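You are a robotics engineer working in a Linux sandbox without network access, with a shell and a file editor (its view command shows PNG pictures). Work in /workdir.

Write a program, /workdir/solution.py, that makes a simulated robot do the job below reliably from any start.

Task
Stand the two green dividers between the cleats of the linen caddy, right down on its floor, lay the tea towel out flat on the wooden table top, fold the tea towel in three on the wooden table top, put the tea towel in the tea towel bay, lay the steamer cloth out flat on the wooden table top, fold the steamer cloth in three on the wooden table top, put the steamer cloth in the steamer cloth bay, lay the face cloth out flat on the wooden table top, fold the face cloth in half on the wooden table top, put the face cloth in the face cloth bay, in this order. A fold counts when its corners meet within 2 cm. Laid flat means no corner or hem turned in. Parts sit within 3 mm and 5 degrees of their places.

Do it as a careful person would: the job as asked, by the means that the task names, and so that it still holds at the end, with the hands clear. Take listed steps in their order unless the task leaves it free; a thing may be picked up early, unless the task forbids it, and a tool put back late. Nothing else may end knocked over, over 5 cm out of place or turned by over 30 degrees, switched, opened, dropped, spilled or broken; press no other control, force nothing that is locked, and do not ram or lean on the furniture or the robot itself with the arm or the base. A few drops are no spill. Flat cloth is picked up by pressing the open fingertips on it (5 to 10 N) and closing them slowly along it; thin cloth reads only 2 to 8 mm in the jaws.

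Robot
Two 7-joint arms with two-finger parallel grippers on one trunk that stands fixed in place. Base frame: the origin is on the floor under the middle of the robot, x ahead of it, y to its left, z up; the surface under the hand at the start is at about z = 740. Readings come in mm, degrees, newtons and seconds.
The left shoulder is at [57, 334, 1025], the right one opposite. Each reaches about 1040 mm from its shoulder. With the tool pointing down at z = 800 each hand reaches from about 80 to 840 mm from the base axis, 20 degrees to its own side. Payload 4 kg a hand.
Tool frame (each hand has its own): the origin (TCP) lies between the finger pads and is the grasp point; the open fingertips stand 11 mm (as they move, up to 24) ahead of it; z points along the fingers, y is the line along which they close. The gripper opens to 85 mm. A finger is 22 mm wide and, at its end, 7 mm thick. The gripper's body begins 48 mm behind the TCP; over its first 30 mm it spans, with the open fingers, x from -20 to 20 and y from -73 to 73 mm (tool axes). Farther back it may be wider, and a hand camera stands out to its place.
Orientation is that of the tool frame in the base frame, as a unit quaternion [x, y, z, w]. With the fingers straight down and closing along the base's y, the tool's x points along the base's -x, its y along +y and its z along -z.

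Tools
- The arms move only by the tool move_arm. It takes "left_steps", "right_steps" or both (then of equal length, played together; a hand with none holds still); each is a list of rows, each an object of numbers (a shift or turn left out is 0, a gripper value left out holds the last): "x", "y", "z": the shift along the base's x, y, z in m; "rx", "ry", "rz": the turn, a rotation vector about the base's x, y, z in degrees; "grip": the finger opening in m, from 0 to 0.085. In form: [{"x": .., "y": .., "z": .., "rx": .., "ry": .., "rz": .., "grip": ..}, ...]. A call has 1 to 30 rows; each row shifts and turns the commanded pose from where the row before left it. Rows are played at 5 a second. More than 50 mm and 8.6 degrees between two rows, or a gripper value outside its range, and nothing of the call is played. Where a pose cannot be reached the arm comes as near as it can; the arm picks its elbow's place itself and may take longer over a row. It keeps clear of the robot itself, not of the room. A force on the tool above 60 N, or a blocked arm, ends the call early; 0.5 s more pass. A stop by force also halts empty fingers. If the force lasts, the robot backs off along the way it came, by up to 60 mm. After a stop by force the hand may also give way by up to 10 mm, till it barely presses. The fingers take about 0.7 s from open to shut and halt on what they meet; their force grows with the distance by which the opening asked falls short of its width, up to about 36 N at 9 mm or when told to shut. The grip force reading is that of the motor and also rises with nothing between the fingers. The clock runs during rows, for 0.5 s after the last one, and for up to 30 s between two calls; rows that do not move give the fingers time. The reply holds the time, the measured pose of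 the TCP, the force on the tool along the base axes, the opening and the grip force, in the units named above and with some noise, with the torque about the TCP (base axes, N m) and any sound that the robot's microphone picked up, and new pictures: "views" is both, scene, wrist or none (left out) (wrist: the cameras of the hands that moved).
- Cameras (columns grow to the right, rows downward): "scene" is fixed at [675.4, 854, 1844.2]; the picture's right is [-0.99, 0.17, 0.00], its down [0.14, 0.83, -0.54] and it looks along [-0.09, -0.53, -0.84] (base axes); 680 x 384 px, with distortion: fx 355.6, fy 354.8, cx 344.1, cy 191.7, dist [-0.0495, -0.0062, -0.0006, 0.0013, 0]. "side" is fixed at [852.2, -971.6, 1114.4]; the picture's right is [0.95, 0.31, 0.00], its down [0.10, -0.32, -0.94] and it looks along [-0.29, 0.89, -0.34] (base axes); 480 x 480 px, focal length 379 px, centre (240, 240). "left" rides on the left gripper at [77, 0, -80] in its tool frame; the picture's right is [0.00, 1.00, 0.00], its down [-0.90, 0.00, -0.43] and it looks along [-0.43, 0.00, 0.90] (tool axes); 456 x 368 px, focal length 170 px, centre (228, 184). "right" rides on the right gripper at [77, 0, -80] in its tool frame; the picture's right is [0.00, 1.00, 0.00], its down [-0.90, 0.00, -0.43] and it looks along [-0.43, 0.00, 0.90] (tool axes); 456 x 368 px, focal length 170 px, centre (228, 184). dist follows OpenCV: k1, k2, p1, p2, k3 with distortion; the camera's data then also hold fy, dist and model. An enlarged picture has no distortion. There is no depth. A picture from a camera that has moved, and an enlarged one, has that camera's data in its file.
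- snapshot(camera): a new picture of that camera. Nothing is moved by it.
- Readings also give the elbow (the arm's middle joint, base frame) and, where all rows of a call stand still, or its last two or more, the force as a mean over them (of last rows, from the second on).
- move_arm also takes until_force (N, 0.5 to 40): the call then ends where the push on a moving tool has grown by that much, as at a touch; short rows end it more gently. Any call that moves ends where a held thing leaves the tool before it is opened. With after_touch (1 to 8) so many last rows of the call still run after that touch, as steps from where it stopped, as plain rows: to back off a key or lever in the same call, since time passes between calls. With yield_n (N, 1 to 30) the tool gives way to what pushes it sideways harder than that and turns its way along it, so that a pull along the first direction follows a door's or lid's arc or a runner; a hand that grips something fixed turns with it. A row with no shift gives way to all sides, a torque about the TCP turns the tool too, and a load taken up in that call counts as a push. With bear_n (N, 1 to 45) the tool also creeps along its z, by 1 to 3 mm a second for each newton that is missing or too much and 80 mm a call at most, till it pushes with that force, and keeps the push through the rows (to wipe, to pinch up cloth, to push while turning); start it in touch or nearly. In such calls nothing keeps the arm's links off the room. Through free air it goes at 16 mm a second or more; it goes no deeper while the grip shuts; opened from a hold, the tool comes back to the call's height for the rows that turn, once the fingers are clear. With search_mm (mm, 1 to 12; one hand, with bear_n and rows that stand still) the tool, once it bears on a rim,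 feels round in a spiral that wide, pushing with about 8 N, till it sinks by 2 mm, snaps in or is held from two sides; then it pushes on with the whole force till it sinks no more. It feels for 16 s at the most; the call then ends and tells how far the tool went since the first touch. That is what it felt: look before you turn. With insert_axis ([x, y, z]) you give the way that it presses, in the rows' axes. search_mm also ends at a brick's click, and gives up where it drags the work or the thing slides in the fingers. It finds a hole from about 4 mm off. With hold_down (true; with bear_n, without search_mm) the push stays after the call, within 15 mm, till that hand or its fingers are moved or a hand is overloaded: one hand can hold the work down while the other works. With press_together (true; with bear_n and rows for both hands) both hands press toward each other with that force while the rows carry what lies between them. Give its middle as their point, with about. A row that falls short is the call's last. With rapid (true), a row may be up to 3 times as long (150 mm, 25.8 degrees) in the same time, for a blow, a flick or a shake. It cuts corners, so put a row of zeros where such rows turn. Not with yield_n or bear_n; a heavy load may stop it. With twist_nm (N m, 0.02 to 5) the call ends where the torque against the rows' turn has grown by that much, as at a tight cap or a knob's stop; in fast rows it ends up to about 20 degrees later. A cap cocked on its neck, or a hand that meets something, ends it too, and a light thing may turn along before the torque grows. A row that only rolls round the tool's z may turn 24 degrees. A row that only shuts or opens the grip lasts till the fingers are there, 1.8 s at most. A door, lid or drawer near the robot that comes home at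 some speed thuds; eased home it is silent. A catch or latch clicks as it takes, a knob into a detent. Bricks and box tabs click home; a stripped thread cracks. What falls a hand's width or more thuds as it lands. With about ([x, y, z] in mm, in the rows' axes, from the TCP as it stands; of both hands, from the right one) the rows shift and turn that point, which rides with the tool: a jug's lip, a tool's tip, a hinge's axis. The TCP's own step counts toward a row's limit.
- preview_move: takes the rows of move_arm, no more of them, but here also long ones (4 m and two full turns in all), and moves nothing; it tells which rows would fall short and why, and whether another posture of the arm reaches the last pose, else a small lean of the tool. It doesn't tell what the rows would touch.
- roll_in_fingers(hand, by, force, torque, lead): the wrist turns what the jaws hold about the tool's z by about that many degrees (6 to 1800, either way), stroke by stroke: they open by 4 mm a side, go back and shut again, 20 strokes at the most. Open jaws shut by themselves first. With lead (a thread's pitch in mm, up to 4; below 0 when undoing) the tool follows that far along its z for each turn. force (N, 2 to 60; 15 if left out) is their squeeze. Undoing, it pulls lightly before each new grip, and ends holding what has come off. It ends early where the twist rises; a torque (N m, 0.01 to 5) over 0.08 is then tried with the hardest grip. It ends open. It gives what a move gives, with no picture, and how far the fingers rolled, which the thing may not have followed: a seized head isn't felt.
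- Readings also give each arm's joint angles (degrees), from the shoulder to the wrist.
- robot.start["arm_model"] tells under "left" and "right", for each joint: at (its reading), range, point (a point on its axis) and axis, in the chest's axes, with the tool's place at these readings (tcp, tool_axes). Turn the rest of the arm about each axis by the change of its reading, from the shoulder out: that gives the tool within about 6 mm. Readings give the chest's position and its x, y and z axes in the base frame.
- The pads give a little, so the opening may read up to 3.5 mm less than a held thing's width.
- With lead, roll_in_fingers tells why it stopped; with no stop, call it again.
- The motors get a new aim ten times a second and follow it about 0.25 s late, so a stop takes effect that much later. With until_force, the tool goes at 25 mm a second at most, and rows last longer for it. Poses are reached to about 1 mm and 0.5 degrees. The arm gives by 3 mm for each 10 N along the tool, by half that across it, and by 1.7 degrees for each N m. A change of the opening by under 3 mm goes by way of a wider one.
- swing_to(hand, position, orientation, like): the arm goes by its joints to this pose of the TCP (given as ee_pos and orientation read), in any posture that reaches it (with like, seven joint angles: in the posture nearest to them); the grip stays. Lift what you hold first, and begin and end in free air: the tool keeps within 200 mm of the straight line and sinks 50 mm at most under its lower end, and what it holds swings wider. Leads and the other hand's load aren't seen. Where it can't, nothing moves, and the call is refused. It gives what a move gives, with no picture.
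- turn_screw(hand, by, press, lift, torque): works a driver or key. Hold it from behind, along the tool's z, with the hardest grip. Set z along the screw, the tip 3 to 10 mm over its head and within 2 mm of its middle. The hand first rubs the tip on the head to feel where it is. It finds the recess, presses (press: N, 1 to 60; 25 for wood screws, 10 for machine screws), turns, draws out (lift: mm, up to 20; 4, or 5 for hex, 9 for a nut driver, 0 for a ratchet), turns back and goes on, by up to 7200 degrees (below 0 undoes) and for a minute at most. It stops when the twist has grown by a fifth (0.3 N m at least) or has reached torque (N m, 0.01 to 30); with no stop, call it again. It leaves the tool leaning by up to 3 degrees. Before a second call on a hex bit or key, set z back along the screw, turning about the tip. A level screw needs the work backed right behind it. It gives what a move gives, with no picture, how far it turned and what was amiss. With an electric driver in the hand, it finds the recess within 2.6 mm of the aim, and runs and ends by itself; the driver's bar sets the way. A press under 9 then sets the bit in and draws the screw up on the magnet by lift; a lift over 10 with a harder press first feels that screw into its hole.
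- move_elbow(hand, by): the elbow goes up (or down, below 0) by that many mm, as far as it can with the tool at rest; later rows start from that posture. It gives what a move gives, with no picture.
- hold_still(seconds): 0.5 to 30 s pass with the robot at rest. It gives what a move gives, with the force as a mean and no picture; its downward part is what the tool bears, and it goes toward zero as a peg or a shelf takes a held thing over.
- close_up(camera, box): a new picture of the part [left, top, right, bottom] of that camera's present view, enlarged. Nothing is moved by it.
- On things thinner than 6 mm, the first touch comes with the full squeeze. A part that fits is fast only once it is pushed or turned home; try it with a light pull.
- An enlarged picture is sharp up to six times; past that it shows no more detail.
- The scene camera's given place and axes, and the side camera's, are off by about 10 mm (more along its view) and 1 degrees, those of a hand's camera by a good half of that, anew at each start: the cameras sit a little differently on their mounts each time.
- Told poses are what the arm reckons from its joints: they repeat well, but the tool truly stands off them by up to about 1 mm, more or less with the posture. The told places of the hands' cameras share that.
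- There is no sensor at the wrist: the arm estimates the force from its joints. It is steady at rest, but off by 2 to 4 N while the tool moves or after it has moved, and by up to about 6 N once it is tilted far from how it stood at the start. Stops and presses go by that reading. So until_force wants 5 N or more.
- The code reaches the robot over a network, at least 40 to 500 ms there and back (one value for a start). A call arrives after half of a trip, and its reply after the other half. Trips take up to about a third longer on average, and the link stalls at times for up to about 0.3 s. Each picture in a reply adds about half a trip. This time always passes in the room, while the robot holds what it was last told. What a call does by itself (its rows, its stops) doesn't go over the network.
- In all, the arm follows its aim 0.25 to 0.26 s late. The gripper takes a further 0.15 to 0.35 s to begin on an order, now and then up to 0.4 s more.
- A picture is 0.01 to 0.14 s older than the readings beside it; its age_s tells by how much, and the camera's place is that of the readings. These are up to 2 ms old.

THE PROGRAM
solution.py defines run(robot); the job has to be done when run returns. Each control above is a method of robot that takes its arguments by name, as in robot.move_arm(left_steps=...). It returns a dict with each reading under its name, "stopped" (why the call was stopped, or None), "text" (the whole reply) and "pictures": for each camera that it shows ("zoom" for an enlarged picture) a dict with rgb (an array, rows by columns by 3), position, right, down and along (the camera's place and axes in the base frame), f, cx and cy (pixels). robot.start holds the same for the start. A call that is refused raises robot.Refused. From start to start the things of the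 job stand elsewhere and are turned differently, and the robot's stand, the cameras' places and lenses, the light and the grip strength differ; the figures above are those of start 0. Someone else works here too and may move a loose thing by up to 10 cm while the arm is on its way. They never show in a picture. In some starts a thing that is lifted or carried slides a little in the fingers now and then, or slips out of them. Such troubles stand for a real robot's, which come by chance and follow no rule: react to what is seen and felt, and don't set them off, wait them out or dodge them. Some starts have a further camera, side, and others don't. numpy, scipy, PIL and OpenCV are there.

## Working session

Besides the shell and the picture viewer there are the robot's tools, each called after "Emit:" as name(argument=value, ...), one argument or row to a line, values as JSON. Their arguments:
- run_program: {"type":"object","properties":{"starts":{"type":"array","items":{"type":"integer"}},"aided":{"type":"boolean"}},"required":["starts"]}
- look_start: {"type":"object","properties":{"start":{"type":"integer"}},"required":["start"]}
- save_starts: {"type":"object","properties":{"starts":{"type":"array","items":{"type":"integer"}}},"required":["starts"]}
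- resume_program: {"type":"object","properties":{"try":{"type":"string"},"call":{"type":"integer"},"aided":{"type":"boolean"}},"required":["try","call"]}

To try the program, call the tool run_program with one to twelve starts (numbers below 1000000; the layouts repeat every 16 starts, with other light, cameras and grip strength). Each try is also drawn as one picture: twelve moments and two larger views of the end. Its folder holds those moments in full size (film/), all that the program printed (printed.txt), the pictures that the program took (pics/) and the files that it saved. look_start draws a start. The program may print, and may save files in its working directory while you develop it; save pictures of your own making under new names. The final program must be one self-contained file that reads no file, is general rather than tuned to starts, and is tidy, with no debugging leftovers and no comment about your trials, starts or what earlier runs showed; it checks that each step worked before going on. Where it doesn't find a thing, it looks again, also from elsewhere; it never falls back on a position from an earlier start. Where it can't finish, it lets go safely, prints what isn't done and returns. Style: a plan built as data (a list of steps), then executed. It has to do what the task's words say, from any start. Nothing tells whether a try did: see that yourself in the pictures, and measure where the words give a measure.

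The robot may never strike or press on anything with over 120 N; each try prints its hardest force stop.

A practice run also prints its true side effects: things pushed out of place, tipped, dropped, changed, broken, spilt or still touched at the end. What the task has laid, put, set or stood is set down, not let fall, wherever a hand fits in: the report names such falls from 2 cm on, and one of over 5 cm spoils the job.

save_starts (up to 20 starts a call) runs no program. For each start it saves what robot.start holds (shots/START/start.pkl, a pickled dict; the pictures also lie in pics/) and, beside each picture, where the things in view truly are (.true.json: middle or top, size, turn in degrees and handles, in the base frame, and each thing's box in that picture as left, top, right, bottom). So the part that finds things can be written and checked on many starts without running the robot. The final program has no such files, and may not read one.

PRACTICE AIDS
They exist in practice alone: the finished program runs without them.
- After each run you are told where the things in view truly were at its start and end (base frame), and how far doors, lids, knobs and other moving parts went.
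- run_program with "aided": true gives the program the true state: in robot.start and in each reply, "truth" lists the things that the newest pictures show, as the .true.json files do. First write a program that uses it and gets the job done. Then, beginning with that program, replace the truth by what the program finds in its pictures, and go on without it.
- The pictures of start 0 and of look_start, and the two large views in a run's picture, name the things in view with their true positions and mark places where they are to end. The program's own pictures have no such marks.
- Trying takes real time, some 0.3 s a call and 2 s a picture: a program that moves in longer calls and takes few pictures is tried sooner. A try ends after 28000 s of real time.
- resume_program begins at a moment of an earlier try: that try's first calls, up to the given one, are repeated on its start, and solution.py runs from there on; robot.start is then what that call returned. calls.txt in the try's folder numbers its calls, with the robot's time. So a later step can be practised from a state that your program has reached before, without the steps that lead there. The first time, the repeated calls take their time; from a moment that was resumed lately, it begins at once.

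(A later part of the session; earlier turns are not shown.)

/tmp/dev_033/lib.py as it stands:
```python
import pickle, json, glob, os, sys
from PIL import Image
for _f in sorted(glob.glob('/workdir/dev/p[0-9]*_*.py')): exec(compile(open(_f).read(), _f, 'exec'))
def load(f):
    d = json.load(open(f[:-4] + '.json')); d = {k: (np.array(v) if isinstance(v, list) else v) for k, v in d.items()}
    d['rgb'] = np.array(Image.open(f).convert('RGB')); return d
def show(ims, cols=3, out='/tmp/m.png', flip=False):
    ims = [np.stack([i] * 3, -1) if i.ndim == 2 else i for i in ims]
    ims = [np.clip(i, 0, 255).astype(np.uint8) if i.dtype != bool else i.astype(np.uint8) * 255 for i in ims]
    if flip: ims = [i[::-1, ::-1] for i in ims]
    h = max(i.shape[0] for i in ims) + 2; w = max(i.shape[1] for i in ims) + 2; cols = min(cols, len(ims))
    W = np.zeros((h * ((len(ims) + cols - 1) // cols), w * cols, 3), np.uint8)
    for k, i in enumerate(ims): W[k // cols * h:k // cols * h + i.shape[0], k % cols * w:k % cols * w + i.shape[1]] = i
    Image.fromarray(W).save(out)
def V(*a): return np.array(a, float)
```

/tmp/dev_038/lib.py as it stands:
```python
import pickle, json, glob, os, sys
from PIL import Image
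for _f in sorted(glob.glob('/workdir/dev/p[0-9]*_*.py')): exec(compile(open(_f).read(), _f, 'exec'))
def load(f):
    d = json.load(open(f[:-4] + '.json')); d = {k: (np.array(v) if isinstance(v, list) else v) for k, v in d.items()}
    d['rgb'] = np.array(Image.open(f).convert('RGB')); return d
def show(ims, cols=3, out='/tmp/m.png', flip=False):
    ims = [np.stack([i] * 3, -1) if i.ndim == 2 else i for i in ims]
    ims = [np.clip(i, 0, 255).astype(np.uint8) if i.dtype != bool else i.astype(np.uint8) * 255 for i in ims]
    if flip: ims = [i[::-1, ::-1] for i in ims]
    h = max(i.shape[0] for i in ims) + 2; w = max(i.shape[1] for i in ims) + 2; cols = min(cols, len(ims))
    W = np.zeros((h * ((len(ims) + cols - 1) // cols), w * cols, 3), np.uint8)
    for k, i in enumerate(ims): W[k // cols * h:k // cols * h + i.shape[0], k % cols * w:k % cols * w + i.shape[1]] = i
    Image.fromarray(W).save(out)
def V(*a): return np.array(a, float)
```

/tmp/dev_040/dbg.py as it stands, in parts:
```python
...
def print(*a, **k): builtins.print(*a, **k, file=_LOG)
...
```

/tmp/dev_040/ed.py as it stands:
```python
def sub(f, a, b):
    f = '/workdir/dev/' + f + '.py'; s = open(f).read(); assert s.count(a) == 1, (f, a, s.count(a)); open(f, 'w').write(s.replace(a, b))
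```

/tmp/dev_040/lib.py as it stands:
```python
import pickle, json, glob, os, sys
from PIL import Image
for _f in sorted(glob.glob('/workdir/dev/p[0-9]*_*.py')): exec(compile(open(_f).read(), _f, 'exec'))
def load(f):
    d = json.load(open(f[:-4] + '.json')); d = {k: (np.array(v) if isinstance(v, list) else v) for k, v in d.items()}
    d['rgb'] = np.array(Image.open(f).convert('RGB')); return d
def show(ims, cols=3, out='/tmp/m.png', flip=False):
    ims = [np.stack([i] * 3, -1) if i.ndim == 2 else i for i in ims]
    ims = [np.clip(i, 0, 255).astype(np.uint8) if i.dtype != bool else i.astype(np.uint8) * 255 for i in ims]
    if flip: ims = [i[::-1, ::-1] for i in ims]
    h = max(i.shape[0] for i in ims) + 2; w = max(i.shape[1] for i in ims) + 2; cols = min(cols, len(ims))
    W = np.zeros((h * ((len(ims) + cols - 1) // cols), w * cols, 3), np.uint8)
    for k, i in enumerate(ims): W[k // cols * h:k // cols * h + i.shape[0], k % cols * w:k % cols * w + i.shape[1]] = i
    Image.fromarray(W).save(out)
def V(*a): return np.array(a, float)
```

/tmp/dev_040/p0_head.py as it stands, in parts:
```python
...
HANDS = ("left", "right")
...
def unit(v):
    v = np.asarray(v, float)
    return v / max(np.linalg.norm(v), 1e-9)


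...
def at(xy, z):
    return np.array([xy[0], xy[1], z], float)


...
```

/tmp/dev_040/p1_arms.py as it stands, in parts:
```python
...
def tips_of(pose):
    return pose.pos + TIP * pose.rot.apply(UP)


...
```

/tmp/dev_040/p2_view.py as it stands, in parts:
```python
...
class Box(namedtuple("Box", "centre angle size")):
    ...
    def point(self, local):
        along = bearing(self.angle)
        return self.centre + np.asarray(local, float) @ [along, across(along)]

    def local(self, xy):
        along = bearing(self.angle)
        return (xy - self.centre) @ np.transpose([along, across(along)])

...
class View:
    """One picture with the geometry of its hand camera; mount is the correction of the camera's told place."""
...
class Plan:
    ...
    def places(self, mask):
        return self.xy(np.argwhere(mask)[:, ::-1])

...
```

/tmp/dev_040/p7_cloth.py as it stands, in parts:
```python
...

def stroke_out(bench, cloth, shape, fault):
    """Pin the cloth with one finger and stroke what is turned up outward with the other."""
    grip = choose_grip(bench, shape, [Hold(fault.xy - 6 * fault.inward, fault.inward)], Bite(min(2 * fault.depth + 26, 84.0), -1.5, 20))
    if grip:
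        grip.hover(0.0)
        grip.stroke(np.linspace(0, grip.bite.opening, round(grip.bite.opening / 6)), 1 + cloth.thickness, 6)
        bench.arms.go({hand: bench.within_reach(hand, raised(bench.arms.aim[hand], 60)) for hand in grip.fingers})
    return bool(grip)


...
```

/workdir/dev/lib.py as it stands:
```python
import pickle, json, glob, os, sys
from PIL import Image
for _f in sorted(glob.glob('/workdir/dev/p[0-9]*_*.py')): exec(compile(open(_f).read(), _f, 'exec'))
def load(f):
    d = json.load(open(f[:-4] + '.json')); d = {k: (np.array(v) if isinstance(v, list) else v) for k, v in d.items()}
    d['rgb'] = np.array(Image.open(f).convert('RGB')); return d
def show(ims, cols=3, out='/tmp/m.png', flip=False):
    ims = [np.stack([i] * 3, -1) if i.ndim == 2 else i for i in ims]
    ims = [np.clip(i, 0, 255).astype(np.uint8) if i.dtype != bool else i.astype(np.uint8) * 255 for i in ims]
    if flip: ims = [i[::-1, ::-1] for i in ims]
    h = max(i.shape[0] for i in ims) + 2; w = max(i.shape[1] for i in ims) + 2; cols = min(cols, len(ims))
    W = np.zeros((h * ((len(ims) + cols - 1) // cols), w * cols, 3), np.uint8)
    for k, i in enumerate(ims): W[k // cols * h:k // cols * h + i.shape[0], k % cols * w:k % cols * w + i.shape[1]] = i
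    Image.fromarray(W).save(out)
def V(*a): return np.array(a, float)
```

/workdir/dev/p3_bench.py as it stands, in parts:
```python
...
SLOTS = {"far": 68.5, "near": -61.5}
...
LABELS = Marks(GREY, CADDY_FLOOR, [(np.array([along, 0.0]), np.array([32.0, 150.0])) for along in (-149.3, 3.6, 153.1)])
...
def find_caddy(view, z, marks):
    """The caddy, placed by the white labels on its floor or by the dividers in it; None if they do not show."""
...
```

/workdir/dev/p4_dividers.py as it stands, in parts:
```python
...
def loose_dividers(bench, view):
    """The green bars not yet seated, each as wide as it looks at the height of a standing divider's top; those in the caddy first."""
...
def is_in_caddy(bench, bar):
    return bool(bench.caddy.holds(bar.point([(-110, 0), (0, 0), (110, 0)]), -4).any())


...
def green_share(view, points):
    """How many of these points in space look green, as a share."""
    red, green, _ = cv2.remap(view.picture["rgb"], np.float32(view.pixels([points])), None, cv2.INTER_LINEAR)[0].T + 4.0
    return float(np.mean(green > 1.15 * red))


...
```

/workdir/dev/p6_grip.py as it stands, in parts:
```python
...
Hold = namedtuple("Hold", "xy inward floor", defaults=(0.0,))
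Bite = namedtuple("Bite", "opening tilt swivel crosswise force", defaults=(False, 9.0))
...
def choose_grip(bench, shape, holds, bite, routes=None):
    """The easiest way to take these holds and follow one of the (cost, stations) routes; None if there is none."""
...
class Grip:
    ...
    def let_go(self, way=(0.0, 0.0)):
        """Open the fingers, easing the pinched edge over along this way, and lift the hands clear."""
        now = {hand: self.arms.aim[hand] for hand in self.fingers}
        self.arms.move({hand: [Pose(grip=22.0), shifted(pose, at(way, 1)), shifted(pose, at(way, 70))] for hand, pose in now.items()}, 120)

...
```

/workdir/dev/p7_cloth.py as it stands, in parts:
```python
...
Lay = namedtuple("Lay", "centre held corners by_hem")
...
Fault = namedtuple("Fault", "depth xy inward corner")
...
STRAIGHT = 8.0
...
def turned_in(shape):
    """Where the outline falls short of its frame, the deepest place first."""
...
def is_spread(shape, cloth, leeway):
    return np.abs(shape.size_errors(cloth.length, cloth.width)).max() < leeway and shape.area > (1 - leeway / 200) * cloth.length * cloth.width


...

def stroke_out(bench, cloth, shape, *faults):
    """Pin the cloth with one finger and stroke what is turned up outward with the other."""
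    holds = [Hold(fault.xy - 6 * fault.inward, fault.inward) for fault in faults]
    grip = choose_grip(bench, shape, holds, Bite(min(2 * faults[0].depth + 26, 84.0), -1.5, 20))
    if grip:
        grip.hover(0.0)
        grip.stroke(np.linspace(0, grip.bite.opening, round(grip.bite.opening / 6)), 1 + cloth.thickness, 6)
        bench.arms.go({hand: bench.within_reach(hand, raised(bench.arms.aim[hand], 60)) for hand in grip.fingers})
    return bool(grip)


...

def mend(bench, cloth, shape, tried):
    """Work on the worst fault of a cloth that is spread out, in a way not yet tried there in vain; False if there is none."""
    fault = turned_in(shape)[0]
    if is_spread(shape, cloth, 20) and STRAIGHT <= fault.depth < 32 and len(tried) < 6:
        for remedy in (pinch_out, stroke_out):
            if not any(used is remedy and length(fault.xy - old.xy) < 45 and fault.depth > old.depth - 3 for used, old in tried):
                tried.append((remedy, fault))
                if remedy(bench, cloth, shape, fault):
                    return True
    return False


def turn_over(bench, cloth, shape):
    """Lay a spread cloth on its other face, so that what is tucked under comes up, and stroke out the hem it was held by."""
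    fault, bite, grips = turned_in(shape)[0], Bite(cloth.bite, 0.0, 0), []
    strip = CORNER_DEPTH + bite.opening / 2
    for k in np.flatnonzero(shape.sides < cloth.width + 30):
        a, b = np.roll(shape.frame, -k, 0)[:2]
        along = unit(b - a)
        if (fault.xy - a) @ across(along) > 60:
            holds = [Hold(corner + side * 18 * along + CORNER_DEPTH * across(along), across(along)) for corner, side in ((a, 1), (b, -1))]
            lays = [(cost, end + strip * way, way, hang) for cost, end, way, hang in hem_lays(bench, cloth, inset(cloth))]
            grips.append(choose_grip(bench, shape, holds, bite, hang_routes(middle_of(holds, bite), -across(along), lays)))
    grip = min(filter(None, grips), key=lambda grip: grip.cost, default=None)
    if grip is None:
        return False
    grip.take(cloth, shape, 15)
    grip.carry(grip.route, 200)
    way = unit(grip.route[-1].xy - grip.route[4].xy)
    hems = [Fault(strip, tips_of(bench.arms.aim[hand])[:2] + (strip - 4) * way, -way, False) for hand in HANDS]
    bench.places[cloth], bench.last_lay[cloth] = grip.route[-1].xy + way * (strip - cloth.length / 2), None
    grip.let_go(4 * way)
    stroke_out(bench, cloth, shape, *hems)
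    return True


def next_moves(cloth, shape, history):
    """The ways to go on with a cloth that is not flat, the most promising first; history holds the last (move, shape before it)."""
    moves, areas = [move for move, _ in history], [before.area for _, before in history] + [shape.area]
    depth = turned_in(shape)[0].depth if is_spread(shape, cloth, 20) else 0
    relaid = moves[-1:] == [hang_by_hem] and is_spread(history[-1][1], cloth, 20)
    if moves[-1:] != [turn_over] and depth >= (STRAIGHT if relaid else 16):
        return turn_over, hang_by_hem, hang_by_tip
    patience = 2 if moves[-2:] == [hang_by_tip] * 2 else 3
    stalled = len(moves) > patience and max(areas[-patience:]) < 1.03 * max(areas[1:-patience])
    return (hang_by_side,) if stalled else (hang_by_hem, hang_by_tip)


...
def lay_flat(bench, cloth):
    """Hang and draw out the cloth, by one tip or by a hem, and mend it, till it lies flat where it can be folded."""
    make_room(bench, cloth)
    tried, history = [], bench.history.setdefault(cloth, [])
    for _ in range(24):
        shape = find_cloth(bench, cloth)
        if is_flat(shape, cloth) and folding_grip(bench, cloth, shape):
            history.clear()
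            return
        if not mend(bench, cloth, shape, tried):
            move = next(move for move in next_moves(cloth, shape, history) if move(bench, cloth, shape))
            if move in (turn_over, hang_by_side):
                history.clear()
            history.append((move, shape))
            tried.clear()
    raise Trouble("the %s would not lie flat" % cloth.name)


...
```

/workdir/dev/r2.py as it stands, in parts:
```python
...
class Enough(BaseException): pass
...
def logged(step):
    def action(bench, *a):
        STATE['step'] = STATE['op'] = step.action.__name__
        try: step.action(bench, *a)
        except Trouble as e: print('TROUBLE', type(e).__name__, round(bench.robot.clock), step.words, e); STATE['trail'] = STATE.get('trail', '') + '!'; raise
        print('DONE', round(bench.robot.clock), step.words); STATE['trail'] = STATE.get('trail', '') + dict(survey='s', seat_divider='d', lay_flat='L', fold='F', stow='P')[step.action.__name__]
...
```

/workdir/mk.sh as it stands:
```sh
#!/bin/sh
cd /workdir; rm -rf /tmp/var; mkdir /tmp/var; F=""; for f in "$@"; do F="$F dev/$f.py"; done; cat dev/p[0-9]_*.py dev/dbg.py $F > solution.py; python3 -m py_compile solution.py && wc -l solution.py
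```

View /tmp/m.png

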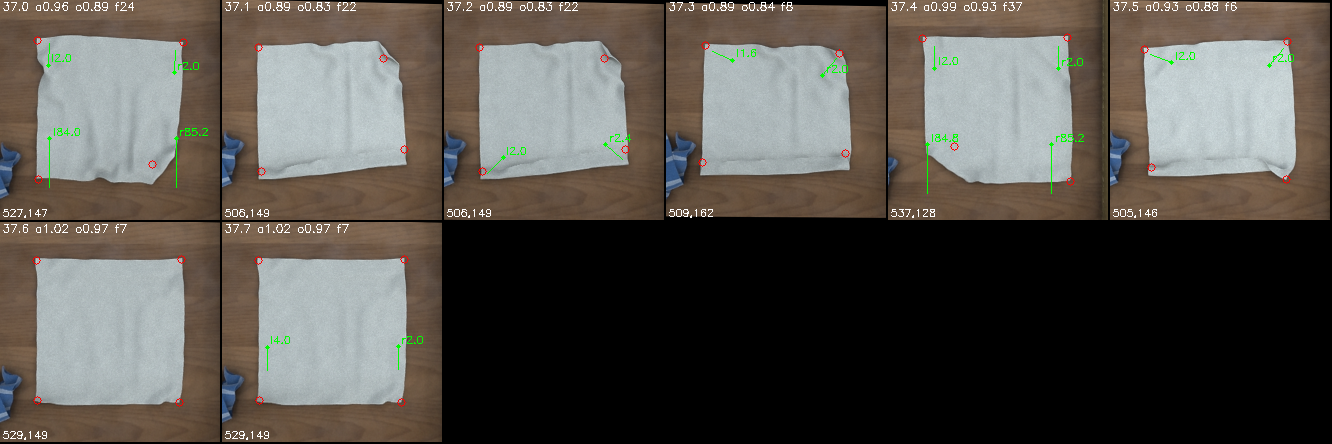

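```bash
cd /workdir; ls runs/042_start37/film | tail -4; tail -22 runs/042_start37/log.txt | cut -c1-210; python3 - <<'E'
from PIL import Image
im=Image.open('/workdir/runs/042_start37/film.png'); print(im.size)
w,h=im.size; im.crop((0,h//2,w,h)).resize((w*2//3,h//3)).save('/tmp/m.png')
E
```

```text
08_526s.png
09_554s.png
10_586s.png
11_588s.png
SPAN 170 177
  #89 t=551.2 real=529 move_arm 12  L [617.6, 233.1, 771.3] F[0.1, -2.2, -1.1] o2.0/26 j[10, 51, 0, 80, 0, 49, 14] | R [604.1, 54.8, 771.1] F[-1.1, 3.0, -0.4] o2.0/26 j[31, 66, -13, 48, 13, 68, 5]
STROKE unpinch [('right', [613.0, 38.0], 50, 1), ('left', [602.0, 266.0], -20, 0)] turn -3 end [604. 144.] cost 32
  #90 t=552.2 real=533 move_arm 1  L [617.7, 233.0, 767.7] F[0.0, -0.8, 0.8] o2.0/25 j[10, 52, 0, 80, 0, 49, 14] | R [603.4, 54.7, 768.7] F[-0.8, 0.7, 0.1] o2.0/25 j[31, 66, -13, 49, 13, 68, 5]
  #91 t=554.1 real=540 move_arm 5 {'bear_n': 6} L [618.1, 232.7, 765.7] F[0.0, -0.7, 5.7] o2.0/25 j[10, 52, 0, 80, 0, 48, 14] | R [604.3, 55.3, 765.3] F[-1.3, -0.3, 5.8] o2.0/25 j[31, 66, -13, 49, 13, 67, 5]
  #92 t=556.9 real=552 move_arm 10 {'bear_n': 6} L [638.1, 255.0, 762.5] F[-3.6, -0.6, 6.8] o48.8/1 j[7, 54, 0, 75, 0, 51, 16] | R [632.0, 40.1, 762.5] F[-1.3, 0.5, 7.7] o49.2/2 j[29, 68, -13, 43, 13, 70, 9]
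  #93 t=558.3 real=556 move_arm 2  L [637.7, 255.5, 828.7] F[0.0, 0.8, -1.2] o48.4/0 j[7, 49, 0, 73, 0, 59, 16] | R [631.7, 39.1, 827.9] F[0.0, -0.8, -0.5] o48.4/0 j[29, 64, -13, 40, 13, 77, 9]
  #94 t=562.0 real=562 move_arm 10  L [493.1, 144.6, 1123.2] F[-0.1, 0.2, -0.2] o85.2/0 j[27, 18, 3, 70, 1, 87, -24] | R [490.3, -230.7, 969.6] F[0.0, 0.6, -1.7] o48.4/0 j[12, 16, -4, 103, 4, 51, -17]
LOOK 6  steamer cloth area 1.02 sides [248. 254. 254. 254.] fault 7 [[656, 26, 743], [655, 278, 743], [412, 276, 753], [409, 30, 746]] open 0.97 top 753 sides [247, 252, 243, 246]
  #97 t=565.8 real=568 move_arm 4  L [506.1, 148.7, 1124.0] F[0.4, -0.7, 0.5] o85.2/0 j[26, 20, 4, 68, 1, 88, -22] | R [490.3, -229.7, 970.9] F[1.4, -0.6, -0.2] o48.4/0 j[12, 16, -4, 103, 4, 51, -18]
LOOK 7  steamer cloth area 1.02 sides [249. 255. 254. 254.] fault 7 [[656, 26, 743], [655, 278, 743], [412, 276, 753], [409, 30, 746]] open 0.97 top 753 sides [247, 252, 243, 246]
  #100 t=571.0 real=577 move_arm 14  L [483.2, 262.0, 823.0] F[1.0, 0.5, -0.3] o40.4/0 j[22, 34, 19, 108, -16, 40, -84] | R [485.1, 35.5, 823.0] F[0.5, 0.8, -2.8] o40.4/0 j[28, 49, -24, 79, 21, 57, 34]
STROKE take [('left', [464.0, 262.0], 90, 0), ('right', [465.0, 36.0], 90, 0)] turn 0 end [640. 148.] cost 16
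  #103 t=573.6 real=582 move_arm 3  L [485.0, 261.9, 767.1] F[0.7, 0.3, -0.7] o40.4/0 j[20, 40, 16, 110, -20, 32, -80] | R [484.9, 36.1, 768.0] F[0.4, 0.8, -1.3] o40.4/0 j[29, 54, -22, 81, 23, 50, 32]
  #104 t=576.0 real=587 move_arm 5 {'bear_n': 9.0} L [485.5, 261.6, 763.8] F[-2.2, -0.2, 10.0] o40.8/1 j[20, 41, 16, 110, -20, 32, -80] | R [486.4, 37.3, 763.6] F[-1.1, 0.5, 8.9] o40.4/0 j[29, 54, -22, 80, 23, 
  #105 t=578.9 real=596 move_arm 10 {'bear_n': 9.0} L [505.3, 261.2, 765.7] F[-3.3, -0.9, 8.0] o4.0/3 j[19, 42, 16, 106, -20, 34, -80] | R [505.8, 38.2, 765.2] F[-5.2, 1.1, 10.1] o2.0/30 j[28, 56, -22, 76, 23, 
OPEN hang_by_hem [4.0, 2.0] 
  #106 t=581.1 real=602 move_arm 2  L [505.2, 261.5, 766.1] F[0.3, -0.1, -0.8] o2.0/30 j[19, 42, 16, 106, -20, 34, -80]
  #107 t=582.2 real=605 move_arm 1  L [504.5, 261.4, 773.2] F[-0.8, -0.8, -1.6] o2.0/30 j[20, 41, 17, 106, -19, 35, -80] | R [505.3, 35.7, 771.5] F[-2.4, -1.1, 0.6] o2.0/30 j[28, 55, -22, 77, 23, 53, 34]
NOTE grip [(2.0, 30), (2.0, 30)]
  #108 t=585.6 real=617 move_arm 12  L [639.6, 261.0, 772.0] F[0.5, -0.9, 0.8] o2.0/30 j[16, 54, 19, 75, -18, 54, -83] | R [640.1, 36.2, 771.6] F[-0.8, 2.0, -0.8] o2.0/29 j[26, 69, -22, 41, 22, 72, 49]
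  #109 t=587.9 real=623 move_arm 5  L [656.6, 261.3, 842.1] F[0.5, -0.6, -1.3] o22.0/0 j[16, 51, 20, 68, -17, 64, -85] | R [657.1, 35.3, 841.4] F[-1.6, 0.8, -0.4] o22.0/0 j[27, 68, -22, 29, 21, 84, 52]
(1280, 1000)
```

View /tmp/m.png

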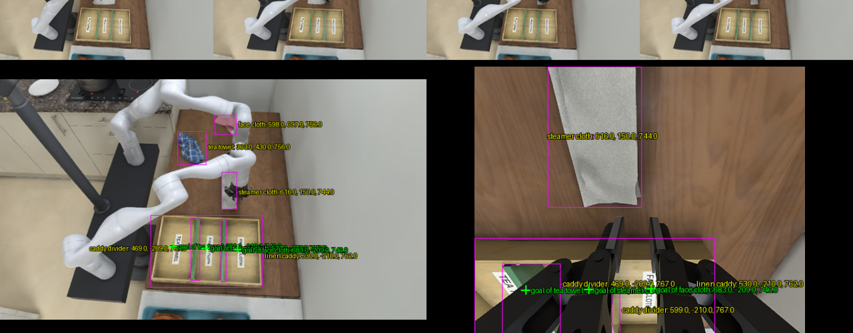

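```bash
cd /workdir; cat dev/foldstat.py; python3 dev/foldstat.py 038 | cut -c1-170; python3 dev/foldstat.py 033 | grep -v fac | cut -c1-170
```

```text
exec(open('/workdir/dev/looks.py').read().split("if __name__")[0])
rows=[]
for run in sys.argv[1:]:
  for f in sorted(glob.glob('/workdir/runs/%s_start*/looks.pkl'%run)):
    D=pickle.load(open(f,'rb')); k=f.split('start')[1].split('/')[0]
    for i,d in enumerate(D[:-1]):
        if d.get('op')=='fold' and d['acts'] and D[i+1]['step']=='fold' and D[i+1]['truth']['lies_open']<0.7:
            e=D[i+1]; way=np.mean([a[2] for a in d['acts'][0][0]],0); c0=np.array(d['truth']['own_corners'])[:,:2]; c1=np.array(e['truth']['own_corners'])[:,:2]
            o=np.argsort(c0@way); side=across(way); far=sorted(o[2:],key=lambda j:c0[j]@side); near=sorted(o[:2],key=lambda j:c0[j]@side)
            cl,s0=shape_of(d); _,s1=shape_of(e); L=(c0[far]-c0[near])@way
            fr=s1.frame; q=np.argsort(fr@way); ff=fr[sorted(q[2:],key=lambda j:fr[j]@side)]; fn=fr[sorted(q[:2],key=lambda j:fr[j]@side)]
            r=lambda v:'%4d %4d'%tuple(np.round(v))
            rows.append((cl.name[:3],'%s.%-2d L %s | bottom hem moved %s | hem-hem %s | outline beyond bottom hem %s | behind top hem %s | sideways %s'%(k,i,r(L),r((c1[far]-c0[far])@way),r((c1[far]-c1[near])@way),r((ff-c1[far])@way),r((c1[near]-fn)@way),r((c1[near]-c0[near]-c1[far]+c0[far])@side))))
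for r in sorted(rows): print(*r)
fac 49.16 L  248  244 | bottom hem moved -123 -127 | hem-hem   10    5 | outline beyond bottom hem  115  119 | behind top hem    4    5 | sideways    6    4
fac 49.29 L  248  249 | bottom hem moved -120 -131 | hem-hem   14    8 | outline beyond bottom hem  114  118 | behind top hem    2    4 | sideways    2    1
fac 56.21 L  242  248 | bottom hem moved -125 -120 | hem-hem    5   11 | outline beyond bottom hem  115  114 | behind top hem    6    5 | sideways   -3    2
fac 56.5  L  246  246 | bottom hem moved -111  -85 | hem-hem   11   37 | outline beyond bottom hem   91   82 | behind top hem    8    5 | sideways   -6   -6
fac 59.16 L  246  247 | bottom hem moved -130 -133 | hem-hem    7    6 | outline beyond bottom hem  118  119 | behind top hem    4    4 | sideways    1    0
fac 59.29 L  246  245 | bottom hem moved -128 -123 | hem-hem    3    4 | outline beyond bottom hem  120  118 | behind top hem    6    4 | sideways    2   -2
fac 62.25 L  246  247 | bottom hem moved -125 -131 | hem-hem   12  -14 | outline beyond bottom hem  115  122 | behind top hem    3   15 | sideways    9    9
fac 62.6  L  246  239 | bottom hem moved -127 -112 | hem-hem    8    6 | outline beyond bottom hem  116  114 | behind top hem    5    6 | sideways    0    1
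ste 39.35 L  248  254 | bottom hem moved    7   -1 | hem-hem   72   64 | outline beyond bottom hem   14   10 | behind top hem    5   14 | sideways   -3   -2
ste 49.6  L  251  251 | bottom hem moved   -2    4 | hem-hem   64   71 | outline beyond bottom hem   18   15 | behind top hem   10    4 | sideways    1    0
ste 52.15 L  251  250 | bottom hem moved    6    0 | hem-hem   83   76 | outline beyond bottom hem   -2    7 | behind top hem    6   -2 | sideways   -2   -1
ste 52.37 L  246  248 | bottom hem moved    4    9 | hem-hem   64   78 | outline beyond bottom hem    6    1 | behind top hem   11    2 | sideways    3   -4
ste 52.5  L  247  256 | bottom hem moved   -2   -1 | hem-hem   70   79 | outline beyond bottom hem   14   12 | behind top hem    6   -1 | sideways    6   -2
ste 60.18 L  255  246 | bottom hem moved   14    8 | hem-hem   83   67 | outline beyond bottom hem   -2   -1 | behind top hem   14    9 | sideways   -8  -20
tea 39.16 L  375  378 | bottom hem moved   -3   -1 | hem-hem  117  121 | outline beyond bottom hem   -5   -2 | behind top hem    6   10 | sideways   -1   -6
tea 39.26 L  379  378 | bottom hem moved   -6    1 | hem-hem  106  123 | outline beyond bottom hem   11   -1 | behind top hem   15    3 | sideways   10   -2
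tea 39.8  L  379  377 | bottom hem moved   10   -4 | hem-hem  122  118 | outline beyond bottom hem   -3   -3 | behind top hem    5   10 | sideways  -10   -4
tea 45.7  L  375  385 | bottom hem moved    8   -4 | hem-hem  115  138 | outline beyond bottom hem    3    5 | behind top hem    5    1 | sideways  -12  -11
tea 60.10 L  382  380 | bottom hem moved  -11   -7 | hem-hem  115  116 | outline beyond bottom hem   10   10 | behind top hem    7    7 | sideways    4   -4
ste 34.17 L  237  246 | bottom hem moved    9    7 | hem-hem   82  102 | outline beyond bottom hem   -1   -1 | behind top hem    4    4 | sideways   -4   -1
ste 34.24 L  240  250 | bottom hem moved   10    0 | hem-hem   98   94 | outline beyond bottom hem    0   -3 | behind top hem    2   -1 | sideways   -4    2
ste 34.9  L  248  253 | bottom hem moved   17    8 | hem-hem   96  104 | outline beyond bottom hem  -14    1 | behind top hem    3   -1 | sideways   -3   -4
ste 35.27 L  245  252 | bottom hem moved    2   10 | hem-hem   89  101 | outline beyond bottom hem   -1    7 | behind top hem   13   -2 | sideways    7    4
ste 36.33 L  252  252 | bottom hem moved    9    8 | hem-hem  103  100 | outline beyond bottom hem    2    3 | behind top hem    0   -1 | sideways   -1    1
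ste 36.39 L  242  244 | bottom hem moved    9    7 | hem-hem   79   91 | outline beyond bottom hem    1   -2 | behind top hem    9   -1 | sideways   -2  -15
ste 38.27 L  254  253 | bottom hem moved    3    7 | hem-hem   92  103 | outline beyond bottom hem   -5    1 | behind top hem    2    1 | sideways   -6    2
ste 40.10 L  248  244 | bottom hem moved    5   10 | hem-hem   85   85 | outline beyond bottom hem   -6   -3 | behind top hem    6    6 | sideways    9    8
ste 40.5  L  256  238 | bottom hem moved    5   13 | hem-hem  105   77 | outline beyond bottom hem   -2   -3 | behind top hem    2    9 | sideways    4    7
ste 41.31 L  252  249 | bottom hem moved   11   -1 | hem-hem   85   92 | outline beyond bottom hem   -3   -2 | behind top hem    2    1 | sideways   -3    5
ste 43.8  L  245  244 | bottom hem moved   -3    4 | hem-hem   68   84 | outline beyond bottom hem    8   -1 | behind top hem    2    6 | sideways    3    4
ste 44.35 L  241  254 | bottom hem moved   15   -5 | hem-hem   83   90 | outline beyond bottom hem    2    2 | behind top hem    9    0 | sideways  -12  -14
ste 46.4  L  252  256 | bottom hem moved    1    2 | hem-hem   82   93 | outline beyond bottom hem    1   -6 | behind top hem    7   -1 | sideways   -4   -1
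tea 33.15 L  382  376 | bottom hem moved   -6   -7 | hem-hem  135  113 | outline beyond bottom hem    1    5 | behind top hem    2    7 | sideways   12    8
tea 35.16 L  379  373 | bottom hem moved    5    7 | hem-hem  133  123 | outline beyond bottom hem   -5   -5 | behind top hem    7   10 | sideways    2    8
tea 36.20 L  385  376 | bottom hem moved    7   10 | hem-hem  118  118 | outline beyond bottom hem    8    1 | behind top hem    6    8 | sideways    2   -5
tea 36.9  L  385  382 | bottom hem moved   -8    2 | hem-hem  117  113 | outline beyond bottom hem    6    8 | behind top hem    6   12 | sideways    6    8
tea 38.19 L  386  378 | bottom hem moved    0   -3 | hem-hem  120  117 | outline beyond bottom hem    7    9 | behind top hem    4    8 | sideways    0  -10
tea 40.33 L  381  383 | bottom hem moved   -6   -8 | hem-hem  117  116 | outline beyond bottom hem    1   -4 | behind top hem   10   12 | sideways   -3   -6
tea 41.23 L  381  381 | bottom hem moved    6    3 | hem-hem  117  116 | outline beyond bottom hem    3    8 | behind top hem    7    9 | sideways    5    1
tea 42.19 L  374  383 | bottom hem moved    5    2 | hem-hem  120  120 | outline beyond bottom hem   -4    2 | behind top hem    8    7 | sideways    5    6
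tea 44.24 L  385  385 | bottom hem moved    4   -4 | hem-hem  125  121 | outline beyond bottom hem    2    3 | behind top hem    0    3 | sideways   -1   -1
```

```bash
cd /workdir; python3 - <<'E'
exec(open('/workdir/dev/ed.py').read())
sub('p7_cloth','''    """Lay a spread cloth on its other face, so that what is tucked under comes up, and stroke out the hem it was held by."""''',
 '''    """Lay a spread cloth on its other face, so that what is tucked under comes up; the hem it is held by stays turned for now."""''')
sub('p7_cloth','''    way = unit(grip.route[-1].xy - grip.route[4].xy)
    hems = [Fault(strip, tips_of(bench.arms.aim[hand])[:2] + (strip - 4) * way, -way, False) for hand in HANDS]
    bench.places[cloth], bench.last_lay[cloth] = grip.route[-1].xy + way * (strip - cloth.length / 2), None
    grip.let_go(4 * way)
    stroke_out(bench, cloth, shape, *hems)
''','''    way, held = unit(grip.route[-1].xy - grip.route[4].xy), np.array([tips_of(bench.arms.aim[hand])[:2] for hand in HANDS])
    bench.places[cloth] = grip.route[-1].xy - way * (cloth.length - strip) / 2
    bench.last_lay[cloth] = Lay(bench.places[cloth], held, [False, False], True)
    grip.let_go(4 * way)
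''')
sub('p7_cloth','''def stroke_out(bench, cloth, shape, *faults):''','''def stroke_out(bench, cloth, shape, fault):''')
sub('p7_cloth','''    holds = [Hold(fault.xy - 6 * fault.inward, fault.inward) for fault in faults]
    grip = choose_grip(bench, shape, holds, Bite(min(2 * faults[0].depth + 26, 84.0), -1.5, 20))
''','''    grip = choose_grip(bench, shape, [Hold(fault.xy - 6 * fault.inward, fault.inward)], Bite(min(2 * fault.depth + 26, 84.0), -1.5, 20))
''')
sub('p7_cloth','''def mend(bench, cloth, shape, tried):
    """Work on the worst fault of a cloth that is spread out, in a way not yet tried there in vain; False if there is none."""
    fault = turned_in(shape)[0]
    if is_spread(shape, cloth, 20) and STRAIGHT <= fault.depth < 32 and len(tried) < 6:''','''def mend(bench, cloth, shape, tried, leeway):
    """Work on the worst fault of a cloth that is spread out, in a way not yet tried there in vain; False if there is none."""
    fault = turned_in(shape)[0]
    if is_spread(shape, cloth, leeway) and STRAIGHT <= fault.depth < 36 and len(tried) < 6:''')
sub('p7_cloth','if not mend(bench, cloth, shape, tried):','if not mend(bench, cloth, shape, tried, 50 if history and history[-1][0] is turn_over else 20):')
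sub('p7_cloth','''    if moves[-1:] != [turn_over] and depth >= (STRAIGHT if relaid else 16):''','''    if turn_over not in moves[-2:] and (STRAIGHT if relaid else 16) <= depth < (99 if relaid else 36):''')
sub('r2',"STATE['step'] = STATE['op'] = step.action.__name__","STATE['step'] = STATE['op'] = step.action.__name__")
E
sed -n '/^def turn_over/,/^def take_out/p' dev/p7_cloth.py; cat dev/mock.py | head -40
```

```text
def turn_over(bench, cloth, shape):
    """Lay a spread cloth on its other face, so that what is tucked under comes up; the hem it is held by stays turned for now."""
    fault, bite, grips = turned_in(shape)[0], Bite(cloth.bite, 0.0, 0), []
    strip = CORNER_DEPTH + bite.opening / 2
    for k in np.flatnonzero(shape.sides < cloth.width + 30):
        a, b = np.roll(shape.frame, -k, 0)[:2]
        along = unit(b - a)
        if (fault.xy - a) @ across(along) > 60:
            holds = [Hold(corner + side * 18 * along + CORNER_DEPTH * across(along), across(along)) for corner, side in ((a, 1), (b, -1))]
            lays = [(cost, end + strip * way, way, hang) for cost, end, way, hang in hem_lays(bench, cloth, inset(cloth))]
            grips.append(choose_grip(bench, shape, holds, bite, hang_routes(middle_of(holds, bite), -across(along), lays)))
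    grip = min(filter(None, grips), key=lambda grip: grip.cost, default=None)
    if grip is None:
        return False
    grip.take(cloth, shape, 15)
    grip.carry(grip.route, 200)
    way, held = unit(grip.route[-1].xy - grip.route[4].xy), np.array([tips_of(bench.arms.aim[hand])[:2] for hand in HANDS])
    bench.places[cloth] = grip.route[-1].xy - way * (cloth.length - strip) / 2
    bench.last_lay[cloth] = Lay(bench.places[cloth], held, [False, False], True)
    grip.let_go(4 * way)
    return True


def next_moves(cloth, shape, history):
    """The ways to go on with a cloth that is not flat, the most promising first; history holds the last (move, shape before it)."""
    moves, areas = [move for move, _ in history], [before.area for _, before in history] + [shape.area]
    depth = turned_in(shape)[0].depth if is_spread(shape, cloth, 20) else 0
    relaid = moves[-1:] == [hang_by_hem] and is_spread(history[-1][1], cloth, 20)
    if turn_over not in moves[-2:] and (STRAIGHT if relaid else 16) <= depth < (99 if relaid else 36):
        return turn_over, hang_by_hem, hang_by_tip
    patience = 2 if moves[-2:] == [hang_by_tip] * 2 else 3
    stalled = len(moves) > patience and max(areas[-patience:]) < 1.03 * max(areas[1:-patience])
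    return (hang_by_side,) if stalled else (hang_by_hem, hang_by_tip)


def take_out(bench, cloth):
class Mock:
    Refused = Exception
    def __init__(s, k):
        s.start = pickle.load(open('/workdir/shots/%d/start.pkl' % k, 'rb'))
        s.start['truth'] = json.load(open('/workdir/shots/%d/pics/000_scene.true.json' % k))['things']
        s.st = {k: v for k, v in s.start.items()}; s.st['stopped'] = None; s.st['text'] = ''; s.mingap = 1e9; s.minslack = 1e9; s.arms = None
    def swing_to(s, hand, position, orientation, like):
        s.st[hand + '_ee_pos'] = position; s.st[hand + '_orientation'] = orientation; return dict(s.st)
    def move_arm(s, **kw):
        n = max(len(kw.get(h + '_steps', [])) for h in HANDS); assert 0 < n <= 30
        for i in range(n):
            P = {}
            for h in HANDS:
                p = np.array(s.st[h + '_ee_pos']); R = Rotation.from_quat(s.st[h + '_orientation'])
                if h + '_steps' in kw:
                    r = kw[h + '_steps'][i]; d = V(r['x'], r['y'], r['z']) * 1000; w = V(r['rx'], r['ry'], r['rz'])
                    assert length(d) <= 50 and length(w) <= 8.6 or kw.get('rapid')
                    p = p + d; R = Rotation.from_rotvec(w, degrees=True) * R
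                    if 'grip' in r: s.st[h + '_opening'] = max(2, r['grip'] * 1000)
                    s.st[h + '_force'] = [0, 0, 7]
                s.st[h + '_ee_pos'] = np.round(p, 1).tolist(); s.st[h + '_orientation'] = R.as_quat().tolist(); P[h] = Pose(p, R)
                if s.arms: s.minslack = min(s.minslack, s.arms.slack(h, P[h]))
            s.mingap = min(s.mingap, s.arms.gap(P) if s.arms else 1e9)
        s.st['clock'] += n / 5 + 0.7
        return dict(s.st)
    def snapshot(s, camera): return dict(s.st, pictures={camera: s.start['pictures'][camera]})
    def close_up(s, camera, box): return dict(s.st, pictures={'zoom': s.start['pictures'][camera]})
def mock_bench(k):
    m = Mock(k); robot = Spy(m); b = Bench(robot)
    T = np.array(robot.truth['wooden table top'][0]['top'])[:2]
    b.low, b.high = T - (345, 595), T + (342, 595); b.caddy = Box(T + (-66.5, -410), 0., CADDY_SIZE)
    for h in HANDS: b.arms.swing(h, b.rest(h))
    m.arms = b.arms
    return m, robot, b
```

```bash
cd /workdir; cat > /tmp/t1.py <<'E'
exec(open('/workdir/dev/lib.py').read())
ims=[]
for run,seated_from in (('038_start50',999),('038_start58',999),('038_start60',0),('038_start49',0),('038_start62',0)):
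    fs=[f for f in sorted(glob.glob('/workdir/runs/%s/pics/*_right.png'%run))]
    n=0
    for f in fs[4:22]:
        p=load(f)
        if p['position'][2]<1000: continue
        v=View(p,np.zeros(6)); c=find_caddy(v,740.,LABELS)
        if c is None: continue
        class B: caddy=c; low=V(214,-450); high=V(990,750); z=740.; seated=set()
        for slot in SLOTS:
            z=789.
            if all(green_share(v,[at(c.point((SLOTS[slot]+a,e*al)),z) for al in range(70,145,6) for a in(-2,2)])>0.4 for e in(-1,1)): B.seated.add(slot)
        bars=loose_dividers(B,v)
        print(run[-2:],f[-13:-10],sorted(B.seated),[(np.round(c.local(b.centre)).astype(int).tolist(),round(b.angle),round(b.size[1]),is_in_caddy(B,b)) for b in bars]); n+=1
        if n>5: break
E
python3 /tmp/t1.py
```

```text
50 016 [] []
50 023 [] []
50 024 [] []
50 026 [] [([-64, 333], 35, 22, False), ([-83, 211], 4, 16, False)]
50 029 [] [([-64, 333], 35, 26, False), ([-80, 213], 5, 16, False)]
50 042 [] [([6, 89], 33, 39, True)]
58 023 [] []
58 024 [] []
58 026 [] [([-80, 199], 174, 16, False), ([-18, 288], 18, 14, False)]
58 029 [] [([-15, 286], 19, 21, False), ([-76, 200], 174, 16, False)]
58 044 [] [([89, 23], 76, 41, True)]
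58 045 [] [([90, 23], 77, 41, True)]
60 025 [] []
60 026 [] []
60 029 [] [([-81, 207], 7, 16, False), ([-45, 363], 139, 14, False)]
60 031 [] [([-89, 396], 139, 22, False), ([-71, 211], 7, 16, False)]
60 051 ['far'] []
60 058 ['far'] []
49 017 [] []
49 024 [] []
49 025 [] []
49 027 [] [([25, 237], 7, 16, False), ([-34, 344], 172, 20, False)]
49 030 [] [([29, 238], 7, 12, False)]
49 052 ['far'] []
62 016 [] [([47, 175], 7, 25, False)]
62 023 [] []
62 024 [] []
62 026 [] [([-72, 254], 5, 16, False), ([3, 207], 0, 16, False)]
62 029 [] [([4, 209], 0, 16, False), ([-65, 252], 5, 16, False)]
62 052 [] []
```

```bash
cd /workdir; cp -r dev /tmp/dev_043; ./mk.sh r2 v2; python3 -m pyflakes solution.py 2>/dev/null | grep -v redefin | head
```

```text
1777 solution.py
```

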